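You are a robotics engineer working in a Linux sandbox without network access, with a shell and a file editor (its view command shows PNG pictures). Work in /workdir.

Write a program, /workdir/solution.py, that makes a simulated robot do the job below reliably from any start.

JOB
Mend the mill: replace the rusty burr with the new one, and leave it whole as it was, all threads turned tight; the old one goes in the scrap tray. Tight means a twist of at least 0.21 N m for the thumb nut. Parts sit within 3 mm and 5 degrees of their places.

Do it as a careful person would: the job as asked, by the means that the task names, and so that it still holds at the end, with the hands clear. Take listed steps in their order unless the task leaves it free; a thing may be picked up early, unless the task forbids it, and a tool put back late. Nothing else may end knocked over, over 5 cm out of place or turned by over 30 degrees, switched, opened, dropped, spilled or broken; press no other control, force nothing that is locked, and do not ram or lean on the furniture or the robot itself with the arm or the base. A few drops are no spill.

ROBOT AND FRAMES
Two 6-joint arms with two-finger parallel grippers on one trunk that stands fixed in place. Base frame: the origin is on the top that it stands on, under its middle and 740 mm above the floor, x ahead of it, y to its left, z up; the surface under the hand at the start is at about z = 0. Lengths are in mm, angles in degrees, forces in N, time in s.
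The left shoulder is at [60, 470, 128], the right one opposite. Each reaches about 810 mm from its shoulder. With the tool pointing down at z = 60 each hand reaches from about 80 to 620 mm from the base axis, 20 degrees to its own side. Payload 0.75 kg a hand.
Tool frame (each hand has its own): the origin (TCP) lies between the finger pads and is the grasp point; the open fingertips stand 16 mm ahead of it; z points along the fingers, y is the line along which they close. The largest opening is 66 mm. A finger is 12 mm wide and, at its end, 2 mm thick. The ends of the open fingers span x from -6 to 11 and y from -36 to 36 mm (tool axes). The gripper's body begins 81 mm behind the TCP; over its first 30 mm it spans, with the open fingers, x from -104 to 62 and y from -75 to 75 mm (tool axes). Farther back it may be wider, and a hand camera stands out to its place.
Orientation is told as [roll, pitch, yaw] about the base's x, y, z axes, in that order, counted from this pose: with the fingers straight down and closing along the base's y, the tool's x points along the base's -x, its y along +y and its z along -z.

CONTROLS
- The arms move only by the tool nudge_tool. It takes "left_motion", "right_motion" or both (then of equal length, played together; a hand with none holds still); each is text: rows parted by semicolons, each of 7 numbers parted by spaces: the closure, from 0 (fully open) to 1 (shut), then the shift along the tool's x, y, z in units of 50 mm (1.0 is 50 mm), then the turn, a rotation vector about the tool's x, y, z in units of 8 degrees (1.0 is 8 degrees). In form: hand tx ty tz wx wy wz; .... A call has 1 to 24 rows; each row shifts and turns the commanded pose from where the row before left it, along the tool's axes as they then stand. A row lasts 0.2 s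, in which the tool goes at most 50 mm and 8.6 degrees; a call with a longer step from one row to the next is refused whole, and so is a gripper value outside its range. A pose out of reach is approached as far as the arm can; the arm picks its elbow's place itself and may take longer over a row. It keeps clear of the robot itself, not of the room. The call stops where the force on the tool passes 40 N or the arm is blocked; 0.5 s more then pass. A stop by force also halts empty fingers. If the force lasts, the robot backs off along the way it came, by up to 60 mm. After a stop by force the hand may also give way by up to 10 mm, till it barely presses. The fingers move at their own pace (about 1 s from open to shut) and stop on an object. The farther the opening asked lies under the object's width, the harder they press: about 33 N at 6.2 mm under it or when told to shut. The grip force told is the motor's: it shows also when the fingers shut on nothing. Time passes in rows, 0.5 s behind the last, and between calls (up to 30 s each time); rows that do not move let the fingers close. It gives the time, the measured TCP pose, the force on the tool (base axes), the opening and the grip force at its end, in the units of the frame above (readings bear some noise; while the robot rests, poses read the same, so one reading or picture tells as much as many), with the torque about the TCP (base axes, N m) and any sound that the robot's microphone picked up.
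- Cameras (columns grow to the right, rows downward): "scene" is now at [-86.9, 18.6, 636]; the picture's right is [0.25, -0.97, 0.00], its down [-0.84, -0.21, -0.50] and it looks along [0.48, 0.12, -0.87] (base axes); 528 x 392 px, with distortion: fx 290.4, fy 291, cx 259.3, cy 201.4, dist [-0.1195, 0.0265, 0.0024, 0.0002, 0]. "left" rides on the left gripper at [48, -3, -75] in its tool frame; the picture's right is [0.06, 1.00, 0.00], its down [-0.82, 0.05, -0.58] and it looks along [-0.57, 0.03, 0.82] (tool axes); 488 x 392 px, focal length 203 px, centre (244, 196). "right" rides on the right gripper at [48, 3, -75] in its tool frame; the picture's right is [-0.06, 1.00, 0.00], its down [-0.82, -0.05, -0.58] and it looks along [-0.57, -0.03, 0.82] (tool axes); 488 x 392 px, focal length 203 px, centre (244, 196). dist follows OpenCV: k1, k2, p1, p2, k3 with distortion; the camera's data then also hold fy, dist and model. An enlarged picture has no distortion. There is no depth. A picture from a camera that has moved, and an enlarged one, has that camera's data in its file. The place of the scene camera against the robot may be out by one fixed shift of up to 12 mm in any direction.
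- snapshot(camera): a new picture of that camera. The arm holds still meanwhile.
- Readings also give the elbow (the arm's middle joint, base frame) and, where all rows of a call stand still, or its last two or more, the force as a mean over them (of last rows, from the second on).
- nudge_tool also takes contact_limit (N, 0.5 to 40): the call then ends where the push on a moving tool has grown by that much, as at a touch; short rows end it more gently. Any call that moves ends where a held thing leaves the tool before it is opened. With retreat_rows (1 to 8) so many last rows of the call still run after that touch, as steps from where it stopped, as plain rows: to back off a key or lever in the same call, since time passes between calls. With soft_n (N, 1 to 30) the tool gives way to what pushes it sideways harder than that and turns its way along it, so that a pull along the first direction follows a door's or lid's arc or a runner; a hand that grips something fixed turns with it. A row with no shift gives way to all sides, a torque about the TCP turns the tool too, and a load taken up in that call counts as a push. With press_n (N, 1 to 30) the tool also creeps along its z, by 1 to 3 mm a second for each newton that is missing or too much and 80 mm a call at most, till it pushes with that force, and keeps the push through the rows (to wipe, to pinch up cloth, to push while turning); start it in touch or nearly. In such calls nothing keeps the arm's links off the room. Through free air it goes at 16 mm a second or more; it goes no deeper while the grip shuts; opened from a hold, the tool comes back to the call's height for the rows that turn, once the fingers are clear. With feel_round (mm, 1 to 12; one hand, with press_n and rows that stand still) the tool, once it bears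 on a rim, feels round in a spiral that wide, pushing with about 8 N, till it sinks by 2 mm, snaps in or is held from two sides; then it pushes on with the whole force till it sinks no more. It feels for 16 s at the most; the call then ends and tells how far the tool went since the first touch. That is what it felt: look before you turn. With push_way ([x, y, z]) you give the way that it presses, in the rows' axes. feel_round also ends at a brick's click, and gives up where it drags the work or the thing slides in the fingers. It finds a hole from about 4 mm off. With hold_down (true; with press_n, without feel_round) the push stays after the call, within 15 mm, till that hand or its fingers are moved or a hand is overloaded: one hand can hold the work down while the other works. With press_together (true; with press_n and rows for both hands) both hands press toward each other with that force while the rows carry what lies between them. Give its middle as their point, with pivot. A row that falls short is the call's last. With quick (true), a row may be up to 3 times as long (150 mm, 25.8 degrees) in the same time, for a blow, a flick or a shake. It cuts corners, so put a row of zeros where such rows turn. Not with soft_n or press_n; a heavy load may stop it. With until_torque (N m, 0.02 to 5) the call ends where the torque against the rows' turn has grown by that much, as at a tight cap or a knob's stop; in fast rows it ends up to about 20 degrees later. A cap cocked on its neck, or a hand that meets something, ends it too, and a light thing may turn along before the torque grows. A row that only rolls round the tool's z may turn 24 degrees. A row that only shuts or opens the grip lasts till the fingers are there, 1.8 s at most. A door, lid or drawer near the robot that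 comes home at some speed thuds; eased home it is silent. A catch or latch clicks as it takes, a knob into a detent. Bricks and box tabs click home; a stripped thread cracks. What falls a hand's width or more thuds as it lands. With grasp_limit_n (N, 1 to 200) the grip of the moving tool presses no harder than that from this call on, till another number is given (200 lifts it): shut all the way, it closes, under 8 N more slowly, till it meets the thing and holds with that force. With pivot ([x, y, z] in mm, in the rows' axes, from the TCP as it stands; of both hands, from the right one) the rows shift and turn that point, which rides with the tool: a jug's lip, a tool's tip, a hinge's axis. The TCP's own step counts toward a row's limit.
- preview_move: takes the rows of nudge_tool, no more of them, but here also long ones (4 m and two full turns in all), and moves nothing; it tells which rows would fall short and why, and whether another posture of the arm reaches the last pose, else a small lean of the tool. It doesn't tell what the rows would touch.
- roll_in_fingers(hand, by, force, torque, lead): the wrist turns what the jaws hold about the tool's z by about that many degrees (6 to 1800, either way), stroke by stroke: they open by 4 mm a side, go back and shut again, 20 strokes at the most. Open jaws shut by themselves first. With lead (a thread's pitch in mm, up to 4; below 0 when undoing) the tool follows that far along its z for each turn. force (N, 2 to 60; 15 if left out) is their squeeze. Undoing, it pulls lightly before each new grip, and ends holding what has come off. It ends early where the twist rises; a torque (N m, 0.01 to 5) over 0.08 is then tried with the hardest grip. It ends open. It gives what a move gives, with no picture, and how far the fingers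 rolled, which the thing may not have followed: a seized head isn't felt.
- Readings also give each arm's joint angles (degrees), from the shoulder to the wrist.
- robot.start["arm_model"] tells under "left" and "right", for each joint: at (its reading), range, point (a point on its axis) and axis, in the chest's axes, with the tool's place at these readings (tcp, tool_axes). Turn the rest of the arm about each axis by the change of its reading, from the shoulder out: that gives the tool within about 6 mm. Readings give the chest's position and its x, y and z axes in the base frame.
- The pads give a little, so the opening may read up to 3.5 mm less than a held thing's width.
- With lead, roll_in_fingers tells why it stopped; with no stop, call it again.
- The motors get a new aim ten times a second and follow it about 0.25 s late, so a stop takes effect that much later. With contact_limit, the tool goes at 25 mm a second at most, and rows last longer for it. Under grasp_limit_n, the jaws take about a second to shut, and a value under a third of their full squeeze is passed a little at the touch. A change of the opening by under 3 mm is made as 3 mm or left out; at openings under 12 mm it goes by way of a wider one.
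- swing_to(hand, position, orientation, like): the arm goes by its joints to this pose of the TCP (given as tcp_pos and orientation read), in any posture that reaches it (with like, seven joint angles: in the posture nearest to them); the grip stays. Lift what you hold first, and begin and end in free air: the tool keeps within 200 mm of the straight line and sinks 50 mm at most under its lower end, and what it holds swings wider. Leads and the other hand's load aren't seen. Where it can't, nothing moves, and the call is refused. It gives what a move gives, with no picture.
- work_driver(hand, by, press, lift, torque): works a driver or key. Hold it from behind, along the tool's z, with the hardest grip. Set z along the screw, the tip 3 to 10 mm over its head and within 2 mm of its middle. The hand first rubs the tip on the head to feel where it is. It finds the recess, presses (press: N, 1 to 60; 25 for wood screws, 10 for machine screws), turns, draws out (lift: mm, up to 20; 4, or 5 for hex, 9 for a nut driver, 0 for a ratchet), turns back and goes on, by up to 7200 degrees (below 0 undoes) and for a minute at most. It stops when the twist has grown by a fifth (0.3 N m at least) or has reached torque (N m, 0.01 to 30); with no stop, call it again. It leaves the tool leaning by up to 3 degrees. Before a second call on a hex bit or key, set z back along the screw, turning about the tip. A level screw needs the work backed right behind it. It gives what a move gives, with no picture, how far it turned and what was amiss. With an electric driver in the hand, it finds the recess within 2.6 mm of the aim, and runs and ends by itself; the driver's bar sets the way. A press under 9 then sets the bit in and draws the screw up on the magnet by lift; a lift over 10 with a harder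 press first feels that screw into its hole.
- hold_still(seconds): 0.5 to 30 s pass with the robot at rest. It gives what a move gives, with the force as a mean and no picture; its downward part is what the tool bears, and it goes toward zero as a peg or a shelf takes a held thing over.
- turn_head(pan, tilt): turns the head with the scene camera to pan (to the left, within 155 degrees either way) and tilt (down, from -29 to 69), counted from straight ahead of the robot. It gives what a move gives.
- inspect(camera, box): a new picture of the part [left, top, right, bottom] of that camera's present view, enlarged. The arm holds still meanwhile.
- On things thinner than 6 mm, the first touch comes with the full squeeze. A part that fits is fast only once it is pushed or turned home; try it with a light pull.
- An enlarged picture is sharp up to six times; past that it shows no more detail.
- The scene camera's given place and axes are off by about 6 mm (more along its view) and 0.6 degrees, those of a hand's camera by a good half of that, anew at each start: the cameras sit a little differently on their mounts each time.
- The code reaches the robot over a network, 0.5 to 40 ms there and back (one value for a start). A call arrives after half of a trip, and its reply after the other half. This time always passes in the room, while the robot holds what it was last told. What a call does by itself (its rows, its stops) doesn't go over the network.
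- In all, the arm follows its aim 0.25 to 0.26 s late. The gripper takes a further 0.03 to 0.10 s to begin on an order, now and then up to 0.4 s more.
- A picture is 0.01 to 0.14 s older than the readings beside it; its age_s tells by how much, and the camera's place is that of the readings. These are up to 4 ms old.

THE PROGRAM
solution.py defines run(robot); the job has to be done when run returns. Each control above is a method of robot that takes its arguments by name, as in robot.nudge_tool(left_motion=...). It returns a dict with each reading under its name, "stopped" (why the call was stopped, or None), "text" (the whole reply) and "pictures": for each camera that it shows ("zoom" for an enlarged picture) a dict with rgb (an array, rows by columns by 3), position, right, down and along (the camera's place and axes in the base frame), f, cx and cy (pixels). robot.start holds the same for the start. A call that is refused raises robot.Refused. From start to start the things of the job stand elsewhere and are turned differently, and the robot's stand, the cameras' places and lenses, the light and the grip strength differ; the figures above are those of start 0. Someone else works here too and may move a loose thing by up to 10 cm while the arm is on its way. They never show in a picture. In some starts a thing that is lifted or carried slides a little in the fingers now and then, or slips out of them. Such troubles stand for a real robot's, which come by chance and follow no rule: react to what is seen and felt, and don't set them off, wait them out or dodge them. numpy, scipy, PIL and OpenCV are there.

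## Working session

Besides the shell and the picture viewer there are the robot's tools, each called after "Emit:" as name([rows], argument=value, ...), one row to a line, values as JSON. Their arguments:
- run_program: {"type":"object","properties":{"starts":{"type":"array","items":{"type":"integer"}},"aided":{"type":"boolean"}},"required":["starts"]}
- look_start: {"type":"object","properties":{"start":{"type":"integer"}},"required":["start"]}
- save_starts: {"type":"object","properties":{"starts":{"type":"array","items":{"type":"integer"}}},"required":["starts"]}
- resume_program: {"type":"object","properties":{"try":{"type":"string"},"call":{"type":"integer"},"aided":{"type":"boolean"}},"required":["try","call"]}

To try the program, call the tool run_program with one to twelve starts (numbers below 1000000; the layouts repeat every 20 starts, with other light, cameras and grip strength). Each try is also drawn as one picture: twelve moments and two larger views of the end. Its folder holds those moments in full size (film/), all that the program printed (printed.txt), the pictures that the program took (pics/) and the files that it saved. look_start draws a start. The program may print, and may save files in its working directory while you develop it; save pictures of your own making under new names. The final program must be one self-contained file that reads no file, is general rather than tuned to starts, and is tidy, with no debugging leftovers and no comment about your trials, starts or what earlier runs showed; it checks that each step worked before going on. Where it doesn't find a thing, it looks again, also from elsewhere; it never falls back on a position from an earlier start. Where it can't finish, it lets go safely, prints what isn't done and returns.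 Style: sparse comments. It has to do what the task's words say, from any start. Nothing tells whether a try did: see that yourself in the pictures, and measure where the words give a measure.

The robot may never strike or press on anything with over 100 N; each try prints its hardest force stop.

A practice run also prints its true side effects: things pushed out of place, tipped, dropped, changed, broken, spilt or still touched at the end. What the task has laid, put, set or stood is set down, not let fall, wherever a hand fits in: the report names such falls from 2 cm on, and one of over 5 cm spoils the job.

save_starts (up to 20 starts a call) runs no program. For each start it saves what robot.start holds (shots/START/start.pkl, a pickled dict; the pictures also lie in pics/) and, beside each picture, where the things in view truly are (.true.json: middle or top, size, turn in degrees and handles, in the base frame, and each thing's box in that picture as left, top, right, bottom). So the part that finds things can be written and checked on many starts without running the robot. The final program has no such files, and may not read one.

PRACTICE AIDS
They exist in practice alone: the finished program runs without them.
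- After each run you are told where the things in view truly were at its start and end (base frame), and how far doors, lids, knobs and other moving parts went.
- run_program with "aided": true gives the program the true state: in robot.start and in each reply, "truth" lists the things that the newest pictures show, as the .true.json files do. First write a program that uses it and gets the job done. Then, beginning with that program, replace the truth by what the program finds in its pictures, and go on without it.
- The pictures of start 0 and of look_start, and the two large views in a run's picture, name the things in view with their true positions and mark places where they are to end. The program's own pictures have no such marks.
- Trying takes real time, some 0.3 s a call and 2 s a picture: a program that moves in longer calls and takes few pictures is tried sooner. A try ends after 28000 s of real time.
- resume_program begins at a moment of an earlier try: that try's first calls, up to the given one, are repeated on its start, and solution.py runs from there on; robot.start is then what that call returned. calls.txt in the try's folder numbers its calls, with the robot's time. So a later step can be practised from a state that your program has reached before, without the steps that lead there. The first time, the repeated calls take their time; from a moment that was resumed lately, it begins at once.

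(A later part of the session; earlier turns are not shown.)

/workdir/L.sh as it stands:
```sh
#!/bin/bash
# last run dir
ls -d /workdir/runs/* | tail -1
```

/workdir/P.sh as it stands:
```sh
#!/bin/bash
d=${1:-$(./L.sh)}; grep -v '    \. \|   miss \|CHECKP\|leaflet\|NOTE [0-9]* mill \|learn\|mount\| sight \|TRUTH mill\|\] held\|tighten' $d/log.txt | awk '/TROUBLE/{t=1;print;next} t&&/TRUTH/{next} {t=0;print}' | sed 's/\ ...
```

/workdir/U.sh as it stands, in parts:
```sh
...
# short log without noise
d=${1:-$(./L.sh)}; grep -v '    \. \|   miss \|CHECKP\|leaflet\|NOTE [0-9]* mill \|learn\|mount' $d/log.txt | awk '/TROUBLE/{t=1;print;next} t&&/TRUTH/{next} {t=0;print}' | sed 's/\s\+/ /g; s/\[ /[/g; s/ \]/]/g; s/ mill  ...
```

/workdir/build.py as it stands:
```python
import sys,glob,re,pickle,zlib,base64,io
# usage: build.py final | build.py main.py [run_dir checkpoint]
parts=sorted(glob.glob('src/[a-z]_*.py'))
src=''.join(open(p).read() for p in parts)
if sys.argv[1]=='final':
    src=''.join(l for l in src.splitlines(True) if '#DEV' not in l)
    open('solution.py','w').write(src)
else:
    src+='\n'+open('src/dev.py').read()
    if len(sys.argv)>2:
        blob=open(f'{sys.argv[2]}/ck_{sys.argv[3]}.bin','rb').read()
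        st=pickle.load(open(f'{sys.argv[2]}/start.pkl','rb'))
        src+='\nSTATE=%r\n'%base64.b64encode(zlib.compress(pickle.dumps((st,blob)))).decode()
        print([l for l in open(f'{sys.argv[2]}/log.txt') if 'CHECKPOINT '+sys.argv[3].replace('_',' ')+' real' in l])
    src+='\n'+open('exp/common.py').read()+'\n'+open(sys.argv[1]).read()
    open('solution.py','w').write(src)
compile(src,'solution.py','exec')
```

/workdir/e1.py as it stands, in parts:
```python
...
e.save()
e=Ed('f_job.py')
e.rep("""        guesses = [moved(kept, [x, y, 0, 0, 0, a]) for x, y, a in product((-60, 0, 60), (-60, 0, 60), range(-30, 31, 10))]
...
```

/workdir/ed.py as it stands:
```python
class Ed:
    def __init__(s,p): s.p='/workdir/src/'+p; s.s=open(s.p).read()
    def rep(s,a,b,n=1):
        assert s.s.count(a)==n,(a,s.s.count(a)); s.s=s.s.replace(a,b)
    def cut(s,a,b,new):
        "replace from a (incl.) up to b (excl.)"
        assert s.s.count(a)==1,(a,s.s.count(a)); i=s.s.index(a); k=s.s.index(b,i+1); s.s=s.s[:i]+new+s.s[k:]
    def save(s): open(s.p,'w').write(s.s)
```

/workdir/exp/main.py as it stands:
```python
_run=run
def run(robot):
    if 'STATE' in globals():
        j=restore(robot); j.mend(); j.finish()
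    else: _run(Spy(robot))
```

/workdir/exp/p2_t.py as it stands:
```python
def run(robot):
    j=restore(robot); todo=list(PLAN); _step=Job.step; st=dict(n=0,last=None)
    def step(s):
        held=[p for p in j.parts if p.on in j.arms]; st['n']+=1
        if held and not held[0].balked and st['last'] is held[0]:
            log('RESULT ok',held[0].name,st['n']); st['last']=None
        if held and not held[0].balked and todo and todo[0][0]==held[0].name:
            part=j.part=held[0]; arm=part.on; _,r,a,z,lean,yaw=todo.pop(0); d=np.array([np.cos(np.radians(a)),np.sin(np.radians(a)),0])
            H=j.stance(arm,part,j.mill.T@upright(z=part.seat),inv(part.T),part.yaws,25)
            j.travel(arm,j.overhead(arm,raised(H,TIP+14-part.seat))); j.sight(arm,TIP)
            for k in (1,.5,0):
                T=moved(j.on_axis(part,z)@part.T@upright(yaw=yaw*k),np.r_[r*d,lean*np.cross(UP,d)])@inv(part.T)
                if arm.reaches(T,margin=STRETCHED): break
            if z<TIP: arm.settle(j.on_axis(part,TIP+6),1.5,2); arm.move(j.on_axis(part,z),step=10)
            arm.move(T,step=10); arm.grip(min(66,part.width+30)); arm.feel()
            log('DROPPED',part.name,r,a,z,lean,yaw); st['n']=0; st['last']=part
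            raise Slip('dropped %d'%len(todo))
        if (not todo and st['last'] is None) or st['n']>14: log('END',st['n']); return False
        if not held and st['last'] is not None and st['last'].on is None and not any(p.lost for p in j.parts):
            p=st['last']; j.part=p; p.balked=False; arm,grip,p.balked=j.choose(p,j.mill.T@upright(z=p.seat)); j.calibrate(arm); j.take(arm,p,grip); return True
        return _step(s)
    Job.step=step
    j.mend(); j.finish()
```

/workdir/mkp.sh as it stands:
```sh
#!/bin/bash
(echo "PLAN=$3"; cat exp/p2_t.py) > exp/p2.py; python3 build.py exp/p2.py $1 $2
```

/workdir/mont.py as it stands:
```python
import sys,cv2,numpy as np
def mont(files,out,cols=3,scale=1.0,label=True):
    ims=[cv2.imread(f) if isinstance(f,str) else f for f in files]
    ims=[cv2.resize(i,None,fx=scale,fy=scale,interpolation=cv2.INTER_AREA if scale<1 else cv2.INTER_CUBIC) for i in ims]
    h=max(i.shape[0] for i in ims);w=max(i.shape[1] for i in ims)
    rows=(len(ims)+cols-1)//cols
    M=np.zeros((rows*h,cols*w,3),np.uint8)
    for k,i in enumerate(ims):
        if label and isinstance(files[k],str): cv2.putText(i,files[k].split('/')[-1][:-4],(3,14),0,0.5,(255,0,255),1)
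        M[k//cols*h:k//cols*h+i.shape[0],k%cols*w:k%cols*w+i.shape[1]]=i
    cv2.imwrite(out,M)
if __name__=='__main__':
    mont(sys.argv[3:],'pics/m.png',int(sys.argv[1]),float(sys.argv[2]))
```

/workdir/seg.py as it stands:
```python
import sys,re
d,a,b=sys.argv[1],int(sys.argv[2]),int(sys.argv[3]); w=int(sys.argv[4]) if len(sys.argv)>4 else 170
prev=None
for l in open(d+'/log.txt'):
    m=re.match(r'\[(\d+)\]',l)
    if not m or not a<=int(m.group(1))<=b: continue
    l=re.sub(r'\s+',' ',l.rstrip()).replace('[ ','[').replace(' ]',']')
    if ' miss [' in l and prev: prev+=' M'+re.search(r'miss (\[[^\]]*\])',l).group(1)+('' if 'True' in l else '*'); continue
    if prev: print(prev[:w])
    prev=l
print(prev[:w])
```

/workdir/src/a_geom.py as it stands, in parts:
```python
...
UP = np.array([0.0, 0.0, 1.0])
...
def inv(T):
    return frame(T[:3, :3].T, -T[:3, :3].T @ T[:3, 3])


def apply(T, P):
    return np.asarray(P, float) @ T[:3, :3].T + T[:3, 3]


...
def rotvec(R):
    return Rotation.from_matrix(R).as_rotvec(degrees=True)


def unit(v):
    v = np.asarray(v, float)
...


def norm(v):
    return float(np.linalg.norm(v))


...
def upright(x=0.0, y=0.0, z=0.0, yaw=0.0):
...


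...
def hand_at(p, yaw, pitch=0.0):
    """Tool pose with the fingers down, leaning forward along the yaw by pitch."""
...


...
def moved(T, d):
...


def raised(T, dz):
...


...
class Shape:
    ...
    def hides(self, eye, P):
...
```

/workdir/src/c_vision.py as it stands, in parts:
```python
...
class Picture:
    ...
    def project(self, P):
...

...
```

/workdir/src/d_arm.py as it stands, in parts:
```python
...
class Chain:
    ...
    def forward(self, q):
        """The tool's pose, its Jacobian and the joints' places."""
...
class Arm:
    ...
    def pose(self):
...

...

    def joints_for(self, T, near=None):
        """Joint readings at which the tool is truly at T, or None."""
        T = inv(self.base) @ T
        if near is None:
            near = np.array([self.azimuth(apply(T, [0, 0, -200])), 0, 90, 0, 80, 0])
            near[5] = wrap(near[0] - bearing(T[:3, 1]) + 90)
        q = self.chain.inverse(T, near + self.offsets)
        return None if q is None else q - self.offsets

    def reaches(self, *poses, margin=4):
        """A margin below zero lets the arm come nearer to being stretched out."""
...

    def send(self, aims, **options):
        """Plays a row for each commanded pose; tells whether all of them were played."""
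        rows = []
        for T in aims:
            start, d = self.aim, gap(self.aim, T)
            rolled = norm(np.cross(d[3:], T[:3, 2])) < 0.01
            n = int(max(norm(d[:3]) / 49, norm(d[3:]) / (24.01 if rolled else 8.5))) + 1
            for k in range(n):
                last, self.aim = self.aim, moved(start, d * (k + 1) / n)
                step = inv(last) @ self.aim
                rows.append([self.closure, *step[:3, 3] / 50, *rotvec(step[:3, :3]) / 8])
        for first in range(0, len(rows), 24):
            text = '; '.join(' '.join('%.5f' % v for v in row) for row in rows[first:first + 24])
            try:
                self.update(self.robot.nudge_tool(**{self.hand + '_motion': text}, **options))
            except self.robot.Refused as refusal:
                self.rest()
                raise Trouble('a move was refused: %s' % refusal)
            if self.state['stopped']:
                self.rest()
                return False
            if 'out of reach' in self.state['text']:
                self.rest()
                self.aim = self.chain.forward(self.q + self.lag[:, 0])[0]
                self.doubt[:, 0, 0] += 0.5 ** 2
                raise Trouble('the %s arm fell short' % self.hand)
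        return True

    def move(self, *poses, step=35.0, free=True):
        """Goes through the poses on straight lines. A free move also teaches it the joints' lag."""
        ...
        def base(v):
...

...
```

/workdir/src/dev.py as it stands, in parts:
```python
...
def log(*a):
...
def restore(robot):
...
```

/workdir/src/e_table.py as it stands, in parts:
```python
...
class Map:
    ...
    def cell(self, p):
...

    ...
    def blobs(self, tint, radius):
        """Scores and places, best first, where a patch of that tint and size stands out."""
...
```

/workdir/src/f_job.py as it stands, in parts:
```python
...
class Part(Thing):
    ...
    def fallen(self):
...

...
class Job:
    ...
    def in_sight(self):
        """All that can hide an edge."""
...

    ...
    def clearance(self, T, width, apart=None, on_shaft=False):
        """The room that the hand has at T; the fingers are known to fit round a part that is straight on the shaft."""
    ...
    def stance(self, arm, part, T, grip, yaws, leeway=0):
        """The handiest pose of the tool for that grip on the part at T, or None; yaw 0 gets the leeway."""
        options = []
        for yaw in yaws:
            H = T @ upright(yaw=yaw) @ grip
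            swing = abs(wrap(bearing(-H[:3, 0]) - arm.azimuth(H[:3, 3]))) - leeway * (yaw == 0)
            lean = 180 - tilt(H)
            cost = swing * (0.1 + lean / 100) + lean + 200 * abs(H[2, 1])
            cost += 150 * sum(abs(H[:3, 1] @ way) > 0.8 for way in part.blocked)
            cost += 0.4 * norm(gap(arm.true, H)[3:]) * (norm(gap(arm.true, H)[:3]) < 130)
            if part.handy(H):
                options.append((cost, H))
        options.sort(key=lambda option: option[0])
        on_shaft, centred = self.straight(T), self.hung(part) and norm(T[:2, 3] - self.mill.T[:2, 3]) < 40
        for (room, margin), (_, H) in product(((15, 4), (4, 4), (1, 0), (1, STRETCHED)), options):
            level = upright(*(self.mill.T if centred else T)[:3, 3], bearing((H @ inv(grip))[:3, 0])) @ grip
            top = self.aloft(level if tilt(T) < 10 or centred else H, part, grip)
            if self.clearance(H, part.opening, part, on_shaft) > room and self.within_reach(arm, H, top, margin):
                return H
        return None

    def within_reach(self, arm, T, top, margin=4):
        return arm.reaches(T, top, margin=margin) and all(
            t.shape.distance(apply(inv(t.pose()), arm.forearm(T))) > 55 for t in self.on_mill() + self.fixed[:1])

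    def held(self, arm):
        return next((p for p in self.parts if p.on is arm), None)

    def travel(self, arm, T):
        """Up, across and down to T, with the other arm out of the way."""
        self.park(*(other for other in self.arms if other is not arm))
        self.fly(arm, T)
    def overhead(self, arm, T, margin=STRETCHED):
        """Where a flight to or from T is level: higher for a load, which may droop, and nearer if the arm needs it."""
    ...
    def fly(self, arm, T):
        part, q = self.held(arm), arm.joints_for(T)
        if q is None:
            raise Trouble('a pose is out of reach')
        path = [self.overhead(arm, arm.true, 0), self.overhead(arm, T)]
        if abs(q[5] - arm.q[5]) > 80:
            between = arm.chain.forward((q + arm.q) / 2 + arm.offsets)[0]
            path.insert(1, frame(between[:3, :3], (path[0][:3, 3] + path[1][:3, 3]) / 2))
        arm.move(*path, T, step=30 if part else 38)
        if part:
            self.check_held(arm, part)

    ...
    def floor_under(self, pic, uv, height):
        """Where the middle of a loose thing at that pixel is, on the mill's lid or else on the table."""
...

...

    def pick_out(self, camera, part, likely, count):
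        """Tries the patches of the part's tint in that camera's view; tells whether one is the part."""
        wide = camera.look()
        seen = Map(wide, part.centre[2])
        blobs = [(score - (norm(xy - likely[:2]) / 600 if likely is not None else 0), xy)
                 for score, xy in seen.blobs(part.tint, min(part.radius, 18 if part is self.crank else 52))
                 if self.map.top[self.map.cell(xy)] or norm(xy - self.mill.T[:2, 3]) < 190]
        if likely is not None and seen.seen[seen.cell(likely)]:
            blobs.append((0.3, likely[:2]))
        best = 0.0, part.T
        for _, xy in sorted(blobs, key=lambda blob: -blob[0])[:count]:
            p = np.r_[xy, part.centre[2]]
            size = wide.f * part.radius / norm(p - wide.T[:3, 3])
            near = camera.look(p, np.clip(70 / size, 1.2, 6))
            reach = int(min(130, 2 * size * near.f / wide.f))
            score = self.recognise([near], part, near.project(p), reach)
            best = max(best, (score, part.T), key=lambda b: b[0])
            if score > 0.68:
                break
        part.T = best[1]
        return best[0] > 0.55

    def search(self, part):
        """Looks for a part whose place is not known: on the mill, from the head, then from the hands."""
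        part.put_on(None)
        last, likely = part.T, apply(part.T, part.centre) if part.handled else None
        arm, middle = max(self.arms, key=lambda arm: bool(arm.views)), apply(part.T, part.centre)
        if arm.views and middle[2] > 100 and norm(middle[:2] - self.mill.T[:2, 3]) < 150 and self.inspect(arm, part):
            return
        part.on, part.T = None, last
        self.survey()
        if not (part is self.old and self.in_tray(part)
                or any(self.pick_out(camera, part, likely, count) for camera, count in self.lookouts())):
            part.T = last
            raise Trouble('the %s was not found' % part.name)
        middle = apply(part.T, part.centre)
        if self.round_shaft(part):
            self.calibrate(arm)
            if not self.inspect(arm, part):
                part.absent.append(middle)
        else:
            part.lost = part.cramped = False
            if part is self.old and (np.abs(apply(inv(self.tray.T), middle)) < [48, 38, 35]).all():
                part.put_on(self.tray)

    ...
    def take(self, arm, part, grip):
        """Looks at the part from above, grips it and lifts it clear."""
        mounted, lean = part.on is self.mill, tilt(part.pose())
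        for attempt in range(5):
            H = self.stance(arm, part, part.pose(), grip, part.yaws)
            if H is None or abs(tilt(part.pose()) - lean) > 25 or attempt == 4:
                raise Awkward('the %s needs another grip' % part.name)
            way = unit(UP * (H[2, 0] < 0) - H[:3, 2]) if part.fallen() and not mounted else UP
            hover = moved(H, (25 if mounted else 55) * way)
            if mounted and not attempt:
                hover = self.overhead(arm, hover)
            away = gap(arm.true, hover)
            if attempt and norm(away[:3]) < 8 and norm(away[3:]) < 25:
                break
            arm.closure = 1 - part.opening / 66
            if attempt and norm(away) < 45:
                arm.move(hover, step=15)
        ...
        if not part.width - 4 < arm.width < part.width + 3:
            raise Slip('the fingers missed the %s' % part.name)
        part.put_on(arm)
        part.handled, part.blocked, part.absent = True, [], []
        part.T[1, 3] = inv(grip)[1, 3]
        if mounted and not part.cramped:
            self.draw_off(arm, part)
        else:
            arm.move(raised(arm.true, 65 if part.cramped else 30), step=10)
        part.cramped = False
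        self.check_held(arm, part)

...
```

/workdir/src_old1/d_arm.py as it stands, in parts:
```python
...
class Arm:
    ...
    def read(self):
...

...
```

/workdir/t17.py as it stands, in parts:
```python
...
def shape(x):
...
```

```bash
cd /workdir && ./P.sh "" 110 | grep -v "TROUBLE Slip dropped"
```

```text
[96] DROPPED thumb nut 14 270 208 0 0
[102] 18 inspect thumb nut 0.41 0.33 [1.02 -1.66 187.01 -1.51 -0.06 0.] True
[102] TRUTH thumb nut [69.0, -348.0, 8.0] 34.00 0
[105] 20 recognise thumb nut -0.04 [214.34 -12.18 128.95] 8.99 [(np.float64(-0.04), 22), (np.float64(-0.05), 2
[108] 22 recognise thumb nut 0.03 [218.8 -10.55 130.68] 14.48 [(np.float64(0.01), 4), (np.float64(0.03), 17), 
[112] 24 recognise thumb nut 0.02 [214.87 -9.24 129.58] 16.06 [(np.float64(-0.0), 17), (np.float64(0.02), 16),
[117] 26 recognise thumb nut 0.05 [238.48 29.19 93.] 0.00 
[118] 27 recognise thumb nut -0.04 [199.18 -20.25 92.96] 4.48 [(-0.11, 150), (-0.11, 146), (-0.11, 145), (-0.3
[119] 28 recognise thumb nut 0.05 [214.22 -36.98 96.06] 22.27 [(-0.3, 60), (0.05, 22), (0.0, 45), (-0.25, 0), 
[120] 29 recognise thumb nut 0.21 [249.84 241.85 19.68] 101.08 [(np.float64(0.14), 92), (np.float64(0.17), 59)
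[123] 30 recognise thumb nut 0.17 [241.91 39.34 101.54] 56.61 [(-0.07, 28), (-0.16, 31), (-0.08, 22), (np.floa
[124] 31 recognise thumb nut 0.05 [205.94 -13.53 114.75] 126.58 
[125] 32 recognise thumb nut 0.07 [204.19 -76.45 105.56] 84.41 [(np.float64(0.07), 84), (-0.25, 0), (-0.25, 22
[128] 33 recognise thumb nut 0.05 [198.1 -36.6 100.8] 53.24 
[129] 34 recognise thumb nut 0.14 [222.99 215.53 15.81] 85.97 [(np.float64(0.12), 92), (np.float64(0.14), 86),
[130] 35 recognise thumb nut 0.05 [242.84 28.3 93.] 0.00 
[133] 36 recognise thumb nut 0.29 [170. -9.16 103.48] 58.17 [(-0.05, 58), (np.float64(0.13), 64), (0.25, 119),
[134] 37 recognise thumb nut 0.32 [234.11 38.68 103.34] 60.81 
[135] 38 recognise thumb nut 0.28 [216.06 -40.72 111.59] 119.28 
[138] 39 recognise thumb nut 0.21 [229.54 -45.09 113.12] 121.70 
[139] 40 recognise thumb nut 0.23 [125.46 -9.67 106.53] 89.60 [(np.float64(0.23), 90), (np.float64(0.21), 90),
[140] 41 recognise thumb nut 0.05 [231.46 16.45 93.] 0.00 [(-0.13, 89), (0.05, 0), (-0.25, 22), (-0.25, 22), (
[143] 42 recognise thumb nut 0.05 [241.65 29.15 93.] 0.00 
[144] 43 recognise thumb nut 0.04 [186.59 -12.19 99.37] 43.80 [(-0.06, 95), (-0.11, 144), (-0.1, 145), (0.04, 
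[145] 44 recognise thumb nut 0.20 [234.12 250.36 12.94] 73.24 [(np.float64(0.18), 102), (np.float64(0.15), 93)
[148] 45 recognise thumb nut 0.04 [213.2 -21.82 107.88] 93.20 [(-0.3, 150), (-0.17, 59), (0.04, 93), (-0.08, 5
[149] 46 recognise thumb nut 0.05 [261.23 -10.84 93.] 0.00 
[150] 47 recognise thumb nut 0.23 [217.21 -35.84 108.79] 119.50 [(np.float64(0.23), 120), (np.float64(0.12), 6
[153] 48 recognise thumb nut -0.25 [217.45 -27.41 96.13] 22.04 [(-0.3, 45), (-0.3, 60), (-0.3, 45), (-0.3, 90)
[154] 49 recognise thumb nut -0.25 [268.09 199.99 2.13] 0.77 [(-0.3, 60), (-0.3, 153), (-0.3, 150), (-0.3, 150
[155] 50 recognise thumb nut -0.25 [224.6 -13.08 93.] 0.00 [(-0.3, 60), (-0.3, 45), (-0.3, 120), (-0.3, 120), 
[158] 51 recognise thumb nut 0.14 [255.6 172.54 6.44] 29.81 
[159] 52 recognise thumb nut 0.13 [277.86 201.49 2.27] 2.50 [(-0.25, 20), (np.float64(-0.16), 65), (np.float64
[160] 53 recognise thumb nut 0.17 [196.93 55.6 99.49] 21.60 
[163] 54 recognise thumb nut -0.25 [214.26 -27.36 3.] 0.00 [(-0.25, 0), (-0.25, 22), (-0.25, 22), (-0.25, 22),
[164] 55 recognise thumb nut 0.05 [225.32 218.39 3.] 0.00 
[165] 56 recognise thumb nut 0.07 [229.67 -19.56 102.98] 58.38 [(-0.02, 86), (-0.08, 60), (-0.09, 58), (-0.08,
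[168] 57 recognise thumb nut -0.25 [214.06 -26.75 3.] 0.00 [(-0.25, 0), (-0.25, 22), (-0.25, 22), (-0.25, 22),
[169] 58 recognise thumb nut -0.01 [229.05 -21.77 101.91] 58.68 [(-0.05, 87), (-0.08, 57), (-0.06, 60), (-0.11
[170] 59 recognise thumb nut -0.25 [229.17 -3.47 93.] 0.00 [(-0.25, 0), (-0.25, 22), (-0.25, 22), (-0.25, 22),
[173] 60 recognise thumb nut 0.08 [258.22 180.28 6.04] 23.77 [(-0.3, 57), (-0.06, 153), (0.08, 24), (-0.0, 21)
[174] 61 recognise thumb nut 0.18 [249.13 235.58 8.11] 24.48 [(-0.25, 63), (np.float64(0.15), 46), (np.float64
[175] 62 recognise thumb nut 0.03 [257.02 178.4 5.08] 21.82 [(-0.25, 0), (-0.3, 150), (-0.25, 22), (-0.1, 149)
[178] 63 recognise thumb nut -0.25 [214.38 -28.54 3.] 0.00 [(-0.25, 0), (-0.25, 22), (-0.25, 22), (-0.25, 22),
[179] 64 recognise thumb nut 0.05 [335.39 401.45 3.] 0.00 
[180] 65 recognise thumb nut 0.05 [314.59 425.23 3.] 0.00 
[201] 72 recognise thumb nut 0.37 [194.43 -6.26 113.38] 118.70 
[202] 73 recognise thumb nut 0.11 [264.72 18. 91.28] 6.61 [(-0.07, 150), (-0.09, 122), (-0.09, 26), (-0.3, 52)
[203] 74 recognise thumb nut -0.05 [210.56 3.57 96.61] 26.42 [(-0.06, 57), (-0.14, 154), (-0.1, 92), (-0.3, 91
[206] 75 recognise thumb nut -0.03 [232.27 19.35 103.54] 66.35 [(-0.03, 66), (-0.08, 24), (-0.09, 148), (-0.05
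[207] 76 recognise thumb nut 0.11 [251.13 30.59 99.97] 0.91 [(-0.1, 147), (-0.15, 153), (-0.07, 56), (-0.05, 5
[208] 77 recognise thumb nut 0.23 [149.47 -23.44 94.89] 14.50 
[211] 78 recognise thumb nut 0.29 [181.43 58.87 106.49] 115.66 [(np.float64(0.12), 59), (np.float64(0.11), 56)
[212] 79 recognise thumb nut 0.08 [233.95 0.83 102.33] 56.66 [(-0.02, 85), (-0.09, 58), (0.04, 58), (-0.07, 58
[213] 80 recognise thumb nut 0.22 [272.17 -42.6 93.27] 6.76 [(np.float64(0.22), 7), (np.float64(0.14), 175), (
[216] 81 recognise thumb nut -0.25 [203.9 -14.84 93.] 0.00 [(-0.25, 0), (-0.25, 22), (-0.25, 22), (-0.25, 22),
[217] 82 recognise thumb nut 0.28 [170.44 -22.08 95.92] 21.84 
[218] 83 recognise thumb nut 0.05 [261.32 -5.11 93.] 0.00 
[221] 84 recognise thumb nut 0.20 [165.96 70.49 104.87] 61.36 [(np.float64(0.16), 90), (np.float64(0.19), 63),
[222] 85 recognise thumb nut 0.09 [231.89 5.1 103.59] 54.99 [(-0.07, 90), (-0.02, 59), (-0.03, 61), (0.03, 44)
[223] 86 recognise thumb nut 0.78 [83.37 -336.49 2.04] 0.85 
[227] TROUBLE Trouble the right arm fell short thumb nut
[235] 88 recognise thumb nut 0.60 [81.01 -339.71 1.66] 0.60 
[236] 89 recognise thumb nut 0.60 [81.05 -339.82 1.61] 0.69 
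[237] 90 recognise thumb nut 0.44 [310.49 -532.95 5.96] 22.55 
[238] 91 recognise thumb nut 0.19 [233.9 250.31 12.75] 73.10 [(np.float64(0.19), 73), (np.float64(0.19), 102),
[240] TROUBLE Trouble the right arm fell short thumb nut
[248] 93 recognise thumb nut 0.60 [81.02 -339.74 1.76] 0.64 
[249] 94 recognise thumb nut 0.60 [81. -339.79 1.72] 0.63 
[250] 95 recognise thumb nut 0.45 [310.75 -533.16 5.91] 22.71 
[251] 96 recognise thumb nut 0.05 [214.69 -42.57 96.72] 22.11 [(-0.25, 0), (0.05, 22), (-0.25, 22), (-0.25, 22
[253] TROUBLE Trouble the right arm fell short thumb nut
```

```bash
cd /workdir && python3 seg.py runs/065_start1514 221 229 420 | grep -v "TRUTH\|NOTE"; python3 mont.py 3 0.9 runs/065_start1514/n086_0*.jpg runs/065_start1514/n088_0*.jpg $(ls runs/065_start1514/pics/*scene.png | sed -n 2p)
```

```text
[223] CHECKPOINT step223 real 415
[224] . l 353.50 [262.94 418.62 295.04] [-3. -2.1 -17.8] F [-2.6 0.1 -5.7] tw 0.05 w 66.00 0.00
[225] . l 355.90 [286.33 468.43 305.4] [-0.4 0.8 -3.2] F [-4.1 -1.1 -5.5] tw 0.04 w 66.00 0.10 M[-3.38 -1.6 5.4 -0.64 -0.99 -0.12]
[226] . r 361.70 [86.93 -336.09 238.72] [0.1 17.7 78.2] F [0. -4. -3.9] tw 0.02 w 43.90 0.10
[227] . r 363.50 [88.12 -340.19 102.17] [0.2 17.7 78.] F [-0.2 -0.5 3.] tw -0.00 w 43.90 0.10 right hand out of reach, approached as far as the arm can: row 6 (row 6: the arm would meet the robot's body; short by 19.0 mm and 0.0 degrees)
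[227] TROUBLE Trouble the right arm fell short thumb nut
[228] . r 364.40 [87.99 -340.27 101.86] [0.1 17.8 78.] F [-0.4 -0.5 2.8] tw 0.05 w 43.90 0.00
[229] . r 366.10 [88.98 -339.14 130.96] [0.4 17.9 78.6] F [0.5 1. -4.3] tw 0.00 w 43.90 0.00 M[0.98 1.13 -0.9 -0.09 0.18 0.33]
[229] CHECKPOINT step229 real 435
```

View /workdir/pics/m.png

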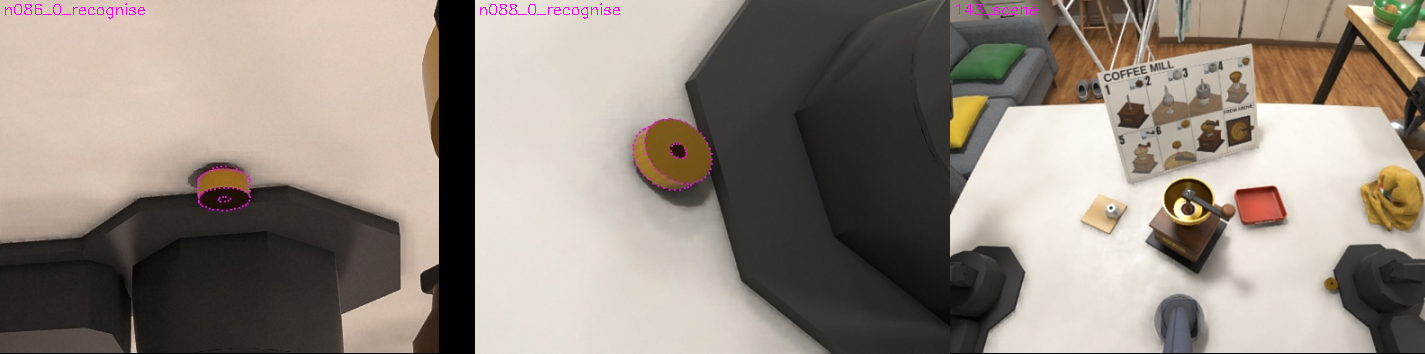

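```bash
cd /workdir && cat > exp/q1.py <<'E'
def run(robot):
    import re
    j=restore(robot); arm=[a for a in j.arms if a.hand=='right'][0]
    def prev(*Ts):
        rows=[]; last=arm.aim
        for T in Ts:
            s=inv(last)@T; last=T
            rows.append([0.3,*s[:3,3]/50,*rotvec(s[:3,:3])/8])
        r=robot.preview_move(right_motion='; '.join(' '.join('%.4f'%v for v in row) for row in rows))
        return r
    first=True
    for az in (86,20):
      for flip in (0,180):
        for d in (115,125,140,160,185):
            out=[]
            for lean in (0,15,30,45,60):
                p=np.r_[arm.shoulder[:2]+d*np.array([np.cos(np.radians(az)),np.sin(np.radians(az))]),16]
                T=hand_at(p,az,-lean)@upright(yaw=flip*0.94)
                if not arm.reaches(T,margin=0): out.append('  ik'); continue
                far=hand_at([*(arm.shoulder[:2]+260*np.array([np.cos(np.radians(az)),np.sin(np.radians(az))])),150],az,-lean)@upright(yaw=flip*0.94)
                mid=hand_at(far[:3,3],az/2)@upright(yaw=flip*0.47)
                r=prev(mid,far,T)
                if first: log(str({k:v for k,v in r.items() if k!='pictures'})[:900]); first=False
                m=re.findall(r'short by ([\d.]+)',r['text'])
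                out.append('%4.0f'%float(m[-1])+('b' if 'body' in r['text'] else '?') if m else '  ok')
                last=r['text']
            log('az',az,'flip',flip,'d',d,*out)
    log(last[:600])
E
python3 build.py exp/q1.py runs/058_start1514 step7
```

```text
['[7] CHECKPOINT step7 real 15\n']
```

Emit:
resume_program(try="058_start1514", call=7, aided=false)

```text
start 1514: the program ran to its end; ended at 10 s after 100 calls; force stops 0; side effects: none; picture: runs/066_start1514/film.png
truly, at the start (base frame, mm): coffee mill middle [204.0, -19.0, 99.0], turned -122.0 degrees; new burr middle [258.0, 172.0, 23.0], turned 141.0 degrees; ring burr middle [204.0, -19.0, 110.0], turned -122.0 degrees; bean hopper middle [204.0, -19.0, 145.0], turned -122.0 degrees; mill crank middle [182.0, -55.0, 196.0], turned -122.0 degrees; thumb nut middle [204.0, -19.0, 196.0], turned -122.0 degrees; rusty burr middle [204.0, -19.0, 111.0], turned -122.0 degrees; mill scrap top [279.0, -213.0, 4.0], turned -83.0 degrees; scrap tray middle [279.0, -213.0, 12.0], turned -83.0 degrees; coffee mill leaflet middle [516.0, -20.0, 133.0], turned -70.0 degrees; spare part board middle [260.0, 197.0, 5.0], turned -114.0 degrees
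truly, at the end (base frame, mm): coffee mill middle [204.0, -19.0, 99.0], turned -122.0 degrees; new burr middle [258.0, 172.0, 23.0], turned 141.0 degrees; ring burr middle [204.0, -19.0, 110.0], turned -122.0 degrees; bean hopper middle [204.0, -19.0, 145.0], turned -122.0 degrees; mill crank middle [182.0, -55.0, 196.0], turned -122.0 degrees; thumb nut middle [204.0, -19.0, 196.0], turned -122.0 degrees; rusty burr middle [204.0, -19.0, 111.0], turned -122.0 degrees; mill scrap top [279.0, -213.0, 4.0], turned -83.0 degrees; small yellow t-shirt middle [298.0, -611.0, 32.0], its own corners (two of the hem, then the upper outer ends) [[219.0, -615.0, 1.0], [291.0, -607.0, 1.0], [347.0, -709.0, 1.0], [244.0, -534.0, 1.0]], the middle of its top edge [382.0, -633.0, 5.0], 21% lying open; scrap tray middle [279.0, -213.0, 12.0], turned -83.0 degrees; spare part board middle [260.0, 197.0, 5.0], turned -114.0 degrees
```

```bash
cd /workdir && cut -c1-900 $(./L.sh)/log.txt
```

```text
[7] {'stopped': None, 'text': "right hand would fall short: row 3 (row 3: the arm would meet the robot's body; short by 20.0 mm and 0.0 degrees; no clear posture reaches the last pose from here; it does with the tool turned by [-23.0, -20.0, -1.0] degrees about the base axes)", 'right hand would fall short': "row 3 (row 3: the arm would meet the robot's body; short by 20.0 mm and 0.0 degrees; no clear posture reaches the last pose from here; it does with the tool turned by [-23.0, -20.0, -1.0] degrees about the base axes)"}
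[7] az 86 flip 0 d 115   20b    5b   ok   ok   ok
[7] az 86 flip 0 d 125    6b   ok   ok   ok   ok
[7] az 86 flip 0 d 140   ok   ok   ok   ok   ok
[7] az 86 flip 0 d 160   ok   ok   ok   ok   ok
[7] az 86 flip 0 d 185   ok   ok   ok   ok   ok
[7] az 86 flip 180 d 115   29b   13b   ok   ok   ok
[7] az 86 flip 180 d 125   18b   ok   ok   ok   ok
[7] az 86 flip 180 d 140    8b   ok   ok   ok   ok
[7] az 86 flip 180 d 160   ok   ok   ok   ok   ok
[7] az 86 flip 180 d 185   ok   ok   ok   ok   ok
[7] az 20 flip 0 d 115   24b    9b   ok   ok   ok
[7] az 20 flip 0 d 125   13b   ok   ok   ok   ok
[7] az 20 flip 0 d 140   ok   ok   ok   ok   ok
[7] az 20 flip 0 d 160   ok   ok   ok   ok   ok
[7] az 20 flip 0 d 185   ok   ok   ok   ok   ok
[7] az 20 flip 180 d 115   33b   18b    8b    5b   11b
[7] az 20 flip 180 d 125   23b    6b   ok   ok   ok
[7] az 20 flip 180 d 140   12b   ok   ok   ok   ok
[7] az 20 flip 180 d 160   ok   ok   ok   ok   ok
[7] az 20 flip 180 d 185   ok   ok   ok   ok   ok
[7] every row is in reach
```

```bash
cd /workdir && python3 - <<'E'
from ed import Ed
e=Ed('d_arm.py')
e.rep('''    def send(self, aims, **options):
''','''    def row(self, start, end):
        step = inv(start) @ end
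        return ' '.join('%.5f' % v for v in (self.closure, *step[:3, 3] / 50, *rotvec(step[:3, :3]) / 8))

    def clears_body(self, *poses):
        """Asks whether the way through the poses keeps far enough from the robot itself."""
        aims = [self.aim] + [self.chain.forward(self.joints_for(T))[0] for T in poses]
        rows = '; '.join(map(self.row, aims, aims[1:]))
        return 'would meet' not in self.robot.preview_move(**{self.hand + '_motion': rows})['text']

    def send(self, aims, **options):
''')
e.rep('''                step = inv(last) @ self.aim
                rows.append([self.closure, *step[:3, 3] / 50, *rotvec(step[:3, :3]) / 8])
''','''                rows.append(self.row(last, self.aim))
''')
e.rep('''            text = '; '.join(' '.join('%.5f' % v for v in row) for row in rows[first:first + 24])
''','''            text = '; '.join(rows[first:first + 24])
''')
e.save()
e=Ed('f_job.py')
e.rep('''            if self.clearance(H, part.opening, part, on_shaft) > room and self.within_reach(arm, H, top, margin):
                return H
        return None
''','''            if self.clearance(H, part.opening, part, on_shaft) > room and self.within_reach(arm, H, top, margin):
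                hover = moved(H, 55 * self.way_out(arm, part, H))
                path = [raised(hover, top[2, 3] - hover[2, 3]), hover, H]
                if not arm.close_by(H) or arm.reaches(*path, margin=margin) and arm.clears_body(*path):
                    return H
        return None

    def way_out(self, arm, part, H):
        """The direction in which the hand comes to a part at H and leaves again."""
        if arm.close_by(H):
            way = UP + unit(np.r_[H[:2, 3] - arm.shoulder[:2], 0])
            return unit(way - (way @ H[:3, 1]) * H[:3, 1])
        return unit(UP * (H[2, 0] < 0) - H[:3, 2]) if part.fallen() and part.on is None else UP
''')
e.rep("            way = unit(UP * (H[2, 0] < 0) - H[:3, 2]) if part.fallen() and not mounted else UP\n","            way = self.way_out(arm, part, H)\n")
e.rep('''            arm.move(raised(arm.true, 65 if part.cramped else 30), step=10)
''','''            arm.move(moved(arm.true, 55 * way if arm.close_by(H) else UP * (65 if part.cramped else 30)), step=10)
''')
e.rep("    def pick_out(self, camera, part, likely, count):","    def pick_out(self, camera, part, likely, count, tried):")
e.cut("        blobs = [(score - (norm","        if likely is not None and seen.seen",'''        blobs = [(score - (norm(xy - likely[:2]) / 600 if likely is not None else 0), xy)
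                 for score, xy in seen.blobs(part.tint, min(part.radius, 18 if part is self.crank else 52))
                 if (self.map.top[self.map.cell(xy)] or norm(xy - self.mill.T[:2, 3]) < 190)
                 and not self.covered(wide, np.r_[xy, part.centre[2]])]
''')
e.rep('''        for _, xy in sorted(blobs, key=lambda blob: -blob[0])[:count]:
''','''        blobs = [(score - 0.3 * sum(norm(xy - old) < 15 for old in tried), xy) for score, xy in blobs]
        for _, xy in sorted(blobs, key=lambda blob: -blob[0])[:count]:
            tried.append(xy)
''')
e.rep('''    def pick_out(self''','''    def covered(self, pic, p):
        """Whether a known thing is what the picture shows at that point."""
        p = self.floor_under(pic, pic.project(p), p[2] - 3)
        return any(t.shape.hides(apply(inv(t.pose()), pic.T[:3, 3]), apply(inv(t.pose()), [p]))[0]
                   for t in self.in_sight())

    def pick_out(self''')
e.rep("        part.on, part.T = None, last\n","        part.on, part.T, tried = None, last, []\n")
e.rep("self.pick_out(camera, part, likely, count) for","self.pick_out(camera, part, likely, count, tried) for")
e.save()
e=Ed('d_arm.py')
e.rep('''    def joints_for(self''','''    def close_by(self, T):
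        return norm(T[:2, 3] - self.shoulder[:2]) < 185

    def joints_for(self''')
e.save()
E
grep "CHECKP" runs/065_start1514/log.txt | head -4; grep -n "PLAN\|todo" exp/p2_t.py | head -3
python3 - <<'E'
p='/workdir/exp/p2_t.py'; s=open(p).read()
s=s.replace("st=dict(n=0,last=None)","st=dict(n=0,last=next((p for p in j.parts if p.lost and p.handled),None))")
open(p,'w').write(s)
E
```

```text
[90] CHECKPOINT step90 real 154
[98] CHECKPOINT step98 real 167
[223] CHECKPOINT step223 real 415
[229] CHECKPOINT step229 real 435
2:    j=restore(robot); todo=list(PLAN); _step=Job.step; st=dict(n=0,last=None)
7:        if held and not held[0].balked and todo and todo[0][0]==held[0].name:
8:            part=j.part=held[0]; arm=part.on; _,r,a,z,lean,yaw=todo.pop(0); d=np.array([np.cos(np.radians(a)),np.sin(np.radians(a)),0])
```

```bash
cd /workdir && ./mkp.sh runs/065_start1514 step98 "[('thumb nut',25,90,215,10,0),('thumb nut',30,0,210,0,0),('thumb nut',22,180,215,25,0),('thumb nut',30,135,225,10,0)]"
cat > P.sh <<'E'
#!/bin/bash
d=${1:-$(./L.sh)}; grep -v '    \. \|   miss \|CHECKP\|leaflet\|NOTE [0-9]* mill \|learn\|mount\| sight \|TRUTH mill\|\] held\|tighten\|Slip dropped\|\] down\|bears' $d/log.txt | awk '/TROUBLE/{t=1;print;next} t&&/TRUTH/{next} {t=0;print}' | sed 's/\s\+/ /g; s/\[ /[/g; s/ \]/]/g; s/ mill \[.*//; s/\[(.*//; s/NOTE //; s/thumb //; s/\([0-9]\.[0-9]\)[0-9]\([] ]\)\(.*\]\)/\1\2\3/2' | awk '/recognise/{s=$0; sub(/ \[[-0-9].*/,"",s); n=split(s,a," "); if (a[n]<0.45){low++; next}} {if(low) print "   (" low " low)"; low=0; print}' | cut -c1-${2:-110}
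E
```

```text
['[98] CHECKPOINT step98 real 167\n']
```

Emit:
resume_program(try="065_start1514", call=98, aided=true)

```text
start 1514: the program ran to its end; ended at 264 s after 72 calls; force stops 0; side effects: none; picture: runs/067_start1514/film.png
truly, at the start (base frame, mm): coffee mill middle [204.0, -19.0, 99.0], turned -122.0 degrees; new burr middle [258.0, 172.0, 23.0], turned 141.0 degrees; ring burr middle [204.0, -19.0, 110.0], turned -122.0 degrees; bean hopper middle [204.0, -19.0, 145.0], turned -122.0 degrees; mill crank middle [182.0, -55.0, 196.0], turned -122.0 degrees; thumb nut middle [204.0, -19.0, 196.0], turned -122.0 degrees; rusty burr middle [204.0, -19.0, 111.0], turned -122.0 degrees; mill scrap top [279.0, -213.0, 4.0], turned -83.0 degrees; scrap tray middle [279.0, -213.0, 12.0], turned -83.0 degrees; coffee mill leaflet middle [516.0, -20.0, 133.0], turned -70.0 degrees; spare part board middle [260.0, 197.0, 5.0], turned -114.0 degrees
truly, at the end (base frame, mm): coffee mill middle [204.0, -19.0, 99.0], turned -122.0 degrees; new burr middle [258.0, 172.0, 23.0], turned 141.0 degrees; ring burr middle [204.0, -19.0, 110.0], turned -122.0 degrees; bean hopper middle [204.0, -19.0, 145.0], turned -122.0 degrees; mill crank middle [181.0, -55.0, 193.0], turned -122.0 degrees; thumb nut middle [68.0, -348.0, 8.0], turned 34.0 degrees; rusty burr middle [204.0, -19.0, 111.0], turned -122.0 degrees; mill scrap top [279.0, -213.0, 4.0], turned -83.0 degrees; small yellow t-shirt middle [298.0, -611.0, 32.0], its own corners (two of the hem, then the upper outer ends) [[219.0, -615.0, 1.0], [291.0, -607.0, 1.0], [347.0, -709.0, 1.0], [244.0, -534.0, 1.0]], the middle of its top edge [382.0, -633.0, 5.0], 21%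 lying open; scrap tray middle [279.0, -213.0, 12.0], turned -83.0 degrees; spare part board middle [260.0, 197.0, 5.0], turned -114.0 degrees
the right arm fell short
the right arm fell short
the right arm fell short
Not done: the new burr is not in its place; the ring burr is not in its place; the hopper is not in its place; the crank is not in its place; the thumb nut is not in its place; the thumb nut is not tight; the rusty burr is not seen in the scrap tray
```

```bash
cd /workdir && ./P.sh | head -90
```

```text
[102] 18 inspect nut 0.38 0.34 [1.06 -1.3 187.18 -1.69 -0.14 0.] True
[102] TRUTH nut [68.0, -348.0, 8.0] 34.00 0
   (5 low)
[119] 28 recognise nut 0.60 [80.23 -340.03 1.65] 0.73 
[120] 29 recognise nut 0.45 [308.37 -515.02 25.08] 127.32 
[130] 30 locate nut 0.72 [83.53 -340.32 0.01] 0.91
[130] 31 locate nut 0.46 [83.52 -340.27 20.61] 177.31
[138] TROUBLE Trouble the right arm fell short nut
[146] 33 recognise nut 0.60 [80.23 -339.95 1.85] 0.57 
[147] 34 recognise nut 0.59 [80.12 -339.88 2.37] 0.54 
   (2 low)
[159] 37 locate nut 0.73 [83.57 -340.27 -0.22] 0.92
[159] 38 locate nut 0.46 [83.63 -340.29 20.46] 177.94
[163] TROUBLE Trouble the right arm fell short nut
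[166] TROUBLE Trouble the right arm fell short None
```

```bash
cd /workdir && python3 seg.py runs/067_start1514 120 167 300 | grep -v "TRUTH\|NOTE\|leaflet\|CHECK" | sed 's/right hand out of reach, approached as far as the arm can//'
```

```text
[127] . r 207.70 [91.56 -300.53 239.54] [0.8 17.7 78.5] F [0.7 -4.7 -2.2] tw 0.05 w 43.90 0.00
[128] . r 210.00 [92.03 -301.31 58.6] [0.9 17.8 78.2] F [0.6 -1.2 2.4] tw -0.02 w 43.90 0.00 M[3.53 -4.19 1.09 0.59 -1.02 0.94]
[133] . r 212.70 [86.82 -324.85 28.28] [0.5 17.9 76.3] F [0.8 0.2 4.3] tw -0.05 w 43.90 0.10 M[0.79 1.22 1.33 -0.13 -0.27 -0.67]
[134] . r 213.70 [85.77 -324.69 28.52] [0.8 17.2 77.1] F [1.3 5.5 -0.9] tw -0.02 w 43.90 0.00 M[-0.26 1.37 1.57 0.6 -0.16 0.05]
[135] . r 214.60 [87.26 -327.99 26.79] [1. 17.8 77.3] F [-1. -0.5 3.6] tw -0.03 w 43.90 0.10 M[1.23 -1.93 -0.17 0.02 0.1 0.21]
[136] . r 215.50 [86.43 -325.56 26.77] [0.7 17.9 76.6] F [-0.2 -4.6 0.6] tw 0.03 w 43.90 0.00 M[0.4 0.51 -0.19 -0.1 -0.1 -0.42]
[137] . r 217.10 [85.79 -332.43 20.71] [0.8 17.6 77.] F [0.3 5.5 -0.8] tw -0.05 w 43.90 0.00 M[1.47 3.39 3.66 0.2 -0.06 -0.]
[138] . r 217.80 [85.79 -332.53 20.71] [0.8 17.6 77.] F [1.2 5.1 -0.9] tw 0.03 w 43.90 0.10 : row 1 (row 1: the arm would meet the robot's body; short by 5.0 mm and 1.0 degrees)
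[138] TROUBLE Trouble the right arm fell short thumb nut
[139] . r 218.70 [85.69 -332.63 20.61] [0.8 17.6 77.] F [1.6 4.8 -1.1] tw -0.00 w 43.90 0.00
[140] . r 220.50 [84.92 -332.59 50.95] [1.1 17.1 77.3] F [0.2 0.4 -5.2] tw 0.01 w 43.90 0.00 M[-0.77 0.04 0.34 0.52 0.01 0.02]
[141] . r 225.90 [250.04 -436.05 282.34] [2.3 6.8 17.1] F [-3.9 -0.6 -2.8] tw -0.01 w 43.90 0.10
[142] . r 228.20 [298.97 -466.4 293.26] [3.5 4.9 -0.5] F [-4.2 1.1 -2.9] tw -0.01 w 43.90 0.10 M[8.89 3.58 -6.74 1.69 1.29 0.91]
[156] . r 244.90 [89.39 -304.4 234.85] [0.1 17.3 78.3] F [0.5 3.4 3.8] tw 0.02 w 43.90 0.00
[157] . r 247.10 [91.43 -301.94 59.6] [0. 17.6 78.1] F [-0.9 1.4 2.9] tw 0.01 w 43.90 0.00 M[3.1 -4.91 1.87 0.64 -1.66 1.1]
[162] . r 249.90 [86.26 -325.76 29.09] [0.8 17.8 76.9] F [0.3 0.4 2.2] tw -0.04 w 43.90 0.00 M[0.1 0.27 2.37 -0.02 -0.25 -0.17]
[163] . r 251.00 [85.59 -332.34 22.05] [0.7 17.9 76.8] F [0.5 2.4 2.6] tw -0.03 w 43.90 0.00 : row 3 (row 3: the arm would meet the robot's body; short by 5.0 mm and 0.0 degrees)
[163] TROUBLE Trouble the right arm fell short thumb nut
[164] . r 251.90 [85.59 -332.45 21.93] [0.7 18. 76.8] F [0.7 1.1 3.4] tw -0.03 w 43.90 0.10
[165] . r 253.70 [85.37 -331.39 52.42] [1.1 18.2 76.9] F [1.3 1.7 -5.2] tw -0.07 w 43.90 0.00 M[-0.22 1.06 0.49 -0.15 0.23 -0.22]
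[166] . r 254.90 [84.08 -333.64 86.3] [1.3 17.9 77.1] F [1.1 0.6 -5.] tw -0.02 w 43.90 0.00 : row 3 (row 3: the arm would meet the robot's body; short by 22.0 mm and 0.0 degrees)
[166] TROUBLE Trouble the right arm fell short None
[167] . r 256.10 [84.31 -333.57 86.8] [1.4 17.9 77.1] F [0.7 1.1 -3.7] tw -0.00 w 58.00 0.20
```

```bash
cd /workdir && python3 - <<'E'
from ed import Ed
e=Ed('d_arm.py')
e.cut('    def close_by(self','    def joints_for(self','''    def outward(self, T):
        """How far T would have to go to be well away from the arm's base."""
        out = np.r_[T[:2, 3] - self.shoulder[:2], 0]
        return max(0.0, 180 - norm(out)) * unit(out)

''')
e.rep('''        """Asks whether the way through the poses keeps far enough from the robot itself."""
        aims = [self.aim] + [self.chain.forward(self.joints_for(T))[0] for T in poses]
''','''        """Asks whether the way through the poses keeps clear of the robot itself, with some room to spare."""
        poses = [moved(T, -9 * unit(self.outward(T))) for T in poses]
        if not self.reaches(*poses, margin=0):
            return False
        aims = [self.aim] + [self.chain.forward(self.joints_for(T))[0] for T in poses]
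''')
e.save()
e=Ed('f_job.py')
e.rep('''                path = [raised(hover, top[2, 3] - hover[2, 3]), hover, H]
                if not arm.close_by(H) or arm.reaches(*path, margin=margin) and arm.clears_body(*path):
''','''                if not arm.outward(H).any() or arm.clears_body(raised(hover, top[2, 3] - hover[2, 3]), hover, H):
''')
e.rep('''        if arm.close_by(H):
            way = UP + unit(np.r_[H[:2, 3] - arm.shoulder[:2], 0])
''','''        if arm.outward(H).any():
            way = UP + unit(arm.outward(H))
''')
e.rep('''            arm.move(moved(arm.true, 55 * way if arm.close_by(H) else UP * (65 if part.cramped else 30)), step=10)
''','''            arm.move(raised(arm.true, 65 if part.cramped else 30), step=10)
''')
e.rep('''        path = [self.overhead(arm, arm.true, 0), self.overhead(arm, T)]
''','''        out = arm.outward(arm.true)
        if norm(out) > 5:
            arm.move(moved(arm.true, out + 0.6 * norm(out) * UP), step=15)
        path = [self.overhead(arm, arm.true, 0), self.overhead(arm, T)]
''')
e.save()
E
./mkp.sh runs/065_start1514 step98 "[('thumb nut',25,90,215,10,0),('thumb nut',30,0,210,0,0),('thumb nut',22,180,215,25,0),('thumb nut',30,135,225,10,0)]"
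```

```text
['[98] CHECKPOINT step98 real 167\n']
```

Emit:
resume_program(try="065_start1514", call=98, aided=true)

```text
start 1514: the program ran to its end; ended at 839 s after 580 calls; force stops 0; side effects: none; picture: runs/068_start1514/film.png
truly, at the start (base frame, mm): coffee mill middle [204.0, -19.0, 99.0], turned -122.0 degrees; new burr middle [258.0, 172.0, 23.0], turned 141.0 degrees; ring burr middle [204.0, -19.0, 110.0], turned -122.0 degrees; bean hopper middle [204.0, -19.0, 145.0], turned -122.0 degrees; mill crank middle [182.0, -55.0, 196.0], turned -122.0 degrees; thumb nut middle [204.0, -19.0, 196.0], turned -122.0 degrees; rusty burr middle [204.0, -19.0, 111.0], turned -122.0 degrees; mill scrap top [279.0, -213.0, 4.0], turned -83.0 degrees; scrap tray middle [279.0, -213.0, 12.0], turned -83.0 degrees; coffee mill leaflet middle [516.0, -20.0, 133.0], turned -70.0 degrees; spare part board middle [260.0, 197.0, 5.0], turned -114.0 degrees
truly, at the end (base frame, mm): coffee mill middle [204.0, -19.0, 99.0], turned -122.0 degrees; new burr middle [258.0, 172.0, 23.0], turned 141.0 degrees; ring burr middle [204.0, -19.0, 110.0], turned -122.0 degrees; bean hopper middle [204.0, -19.0, 145.0], turned -122.0 degrees; mill crank middle [181.0, -55.0, 193.0], turned -122.0 degrees; thumb nut middle [73.0, -349.0, 8.0], turned 31.0 degrees; rusty burr middle [204.0, -19.0, 111.0], turned -122.0 degrees; mill scrap top [279.0, -213.0, 4.0], turned -83.0 degrees; small yellow t-shirt middle [298.0, -610.0, 31.0], its own corners (two of the hem, then the upper outer ends) [[219.0, -615.0, 1.0], [291.0, -607.0, 1.0], [348.0, -709.0, 1.0], [243.0, -534.0, 1.0]], the middle of its top edge [382.0, -634.0, 5.0], 21%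 lying open; scrap tray middle [279.0, -213.0, 12.0], turned -83.0 degrees; spare part board middle [260.0, 197.0, 5.0], turned -114.0 degrees
the thumb nut is out of reach
the thumb nut needs another grip
the thumb nut is out of reach
the thumb nut needs another grip
the thumb nut is out of reach
the thumb nut was not found
the thumb nut is not where it was
the thumb nut was not found
the thumb nut is not where it was
Not done: the new burr is not in its place; the ring burr is not in its place; the hopper is not in its place; the crank is not in its place; the thumb nut is not in its place; the thumb nut is not tight; the rusty burr is not seen in the scrap tray
```

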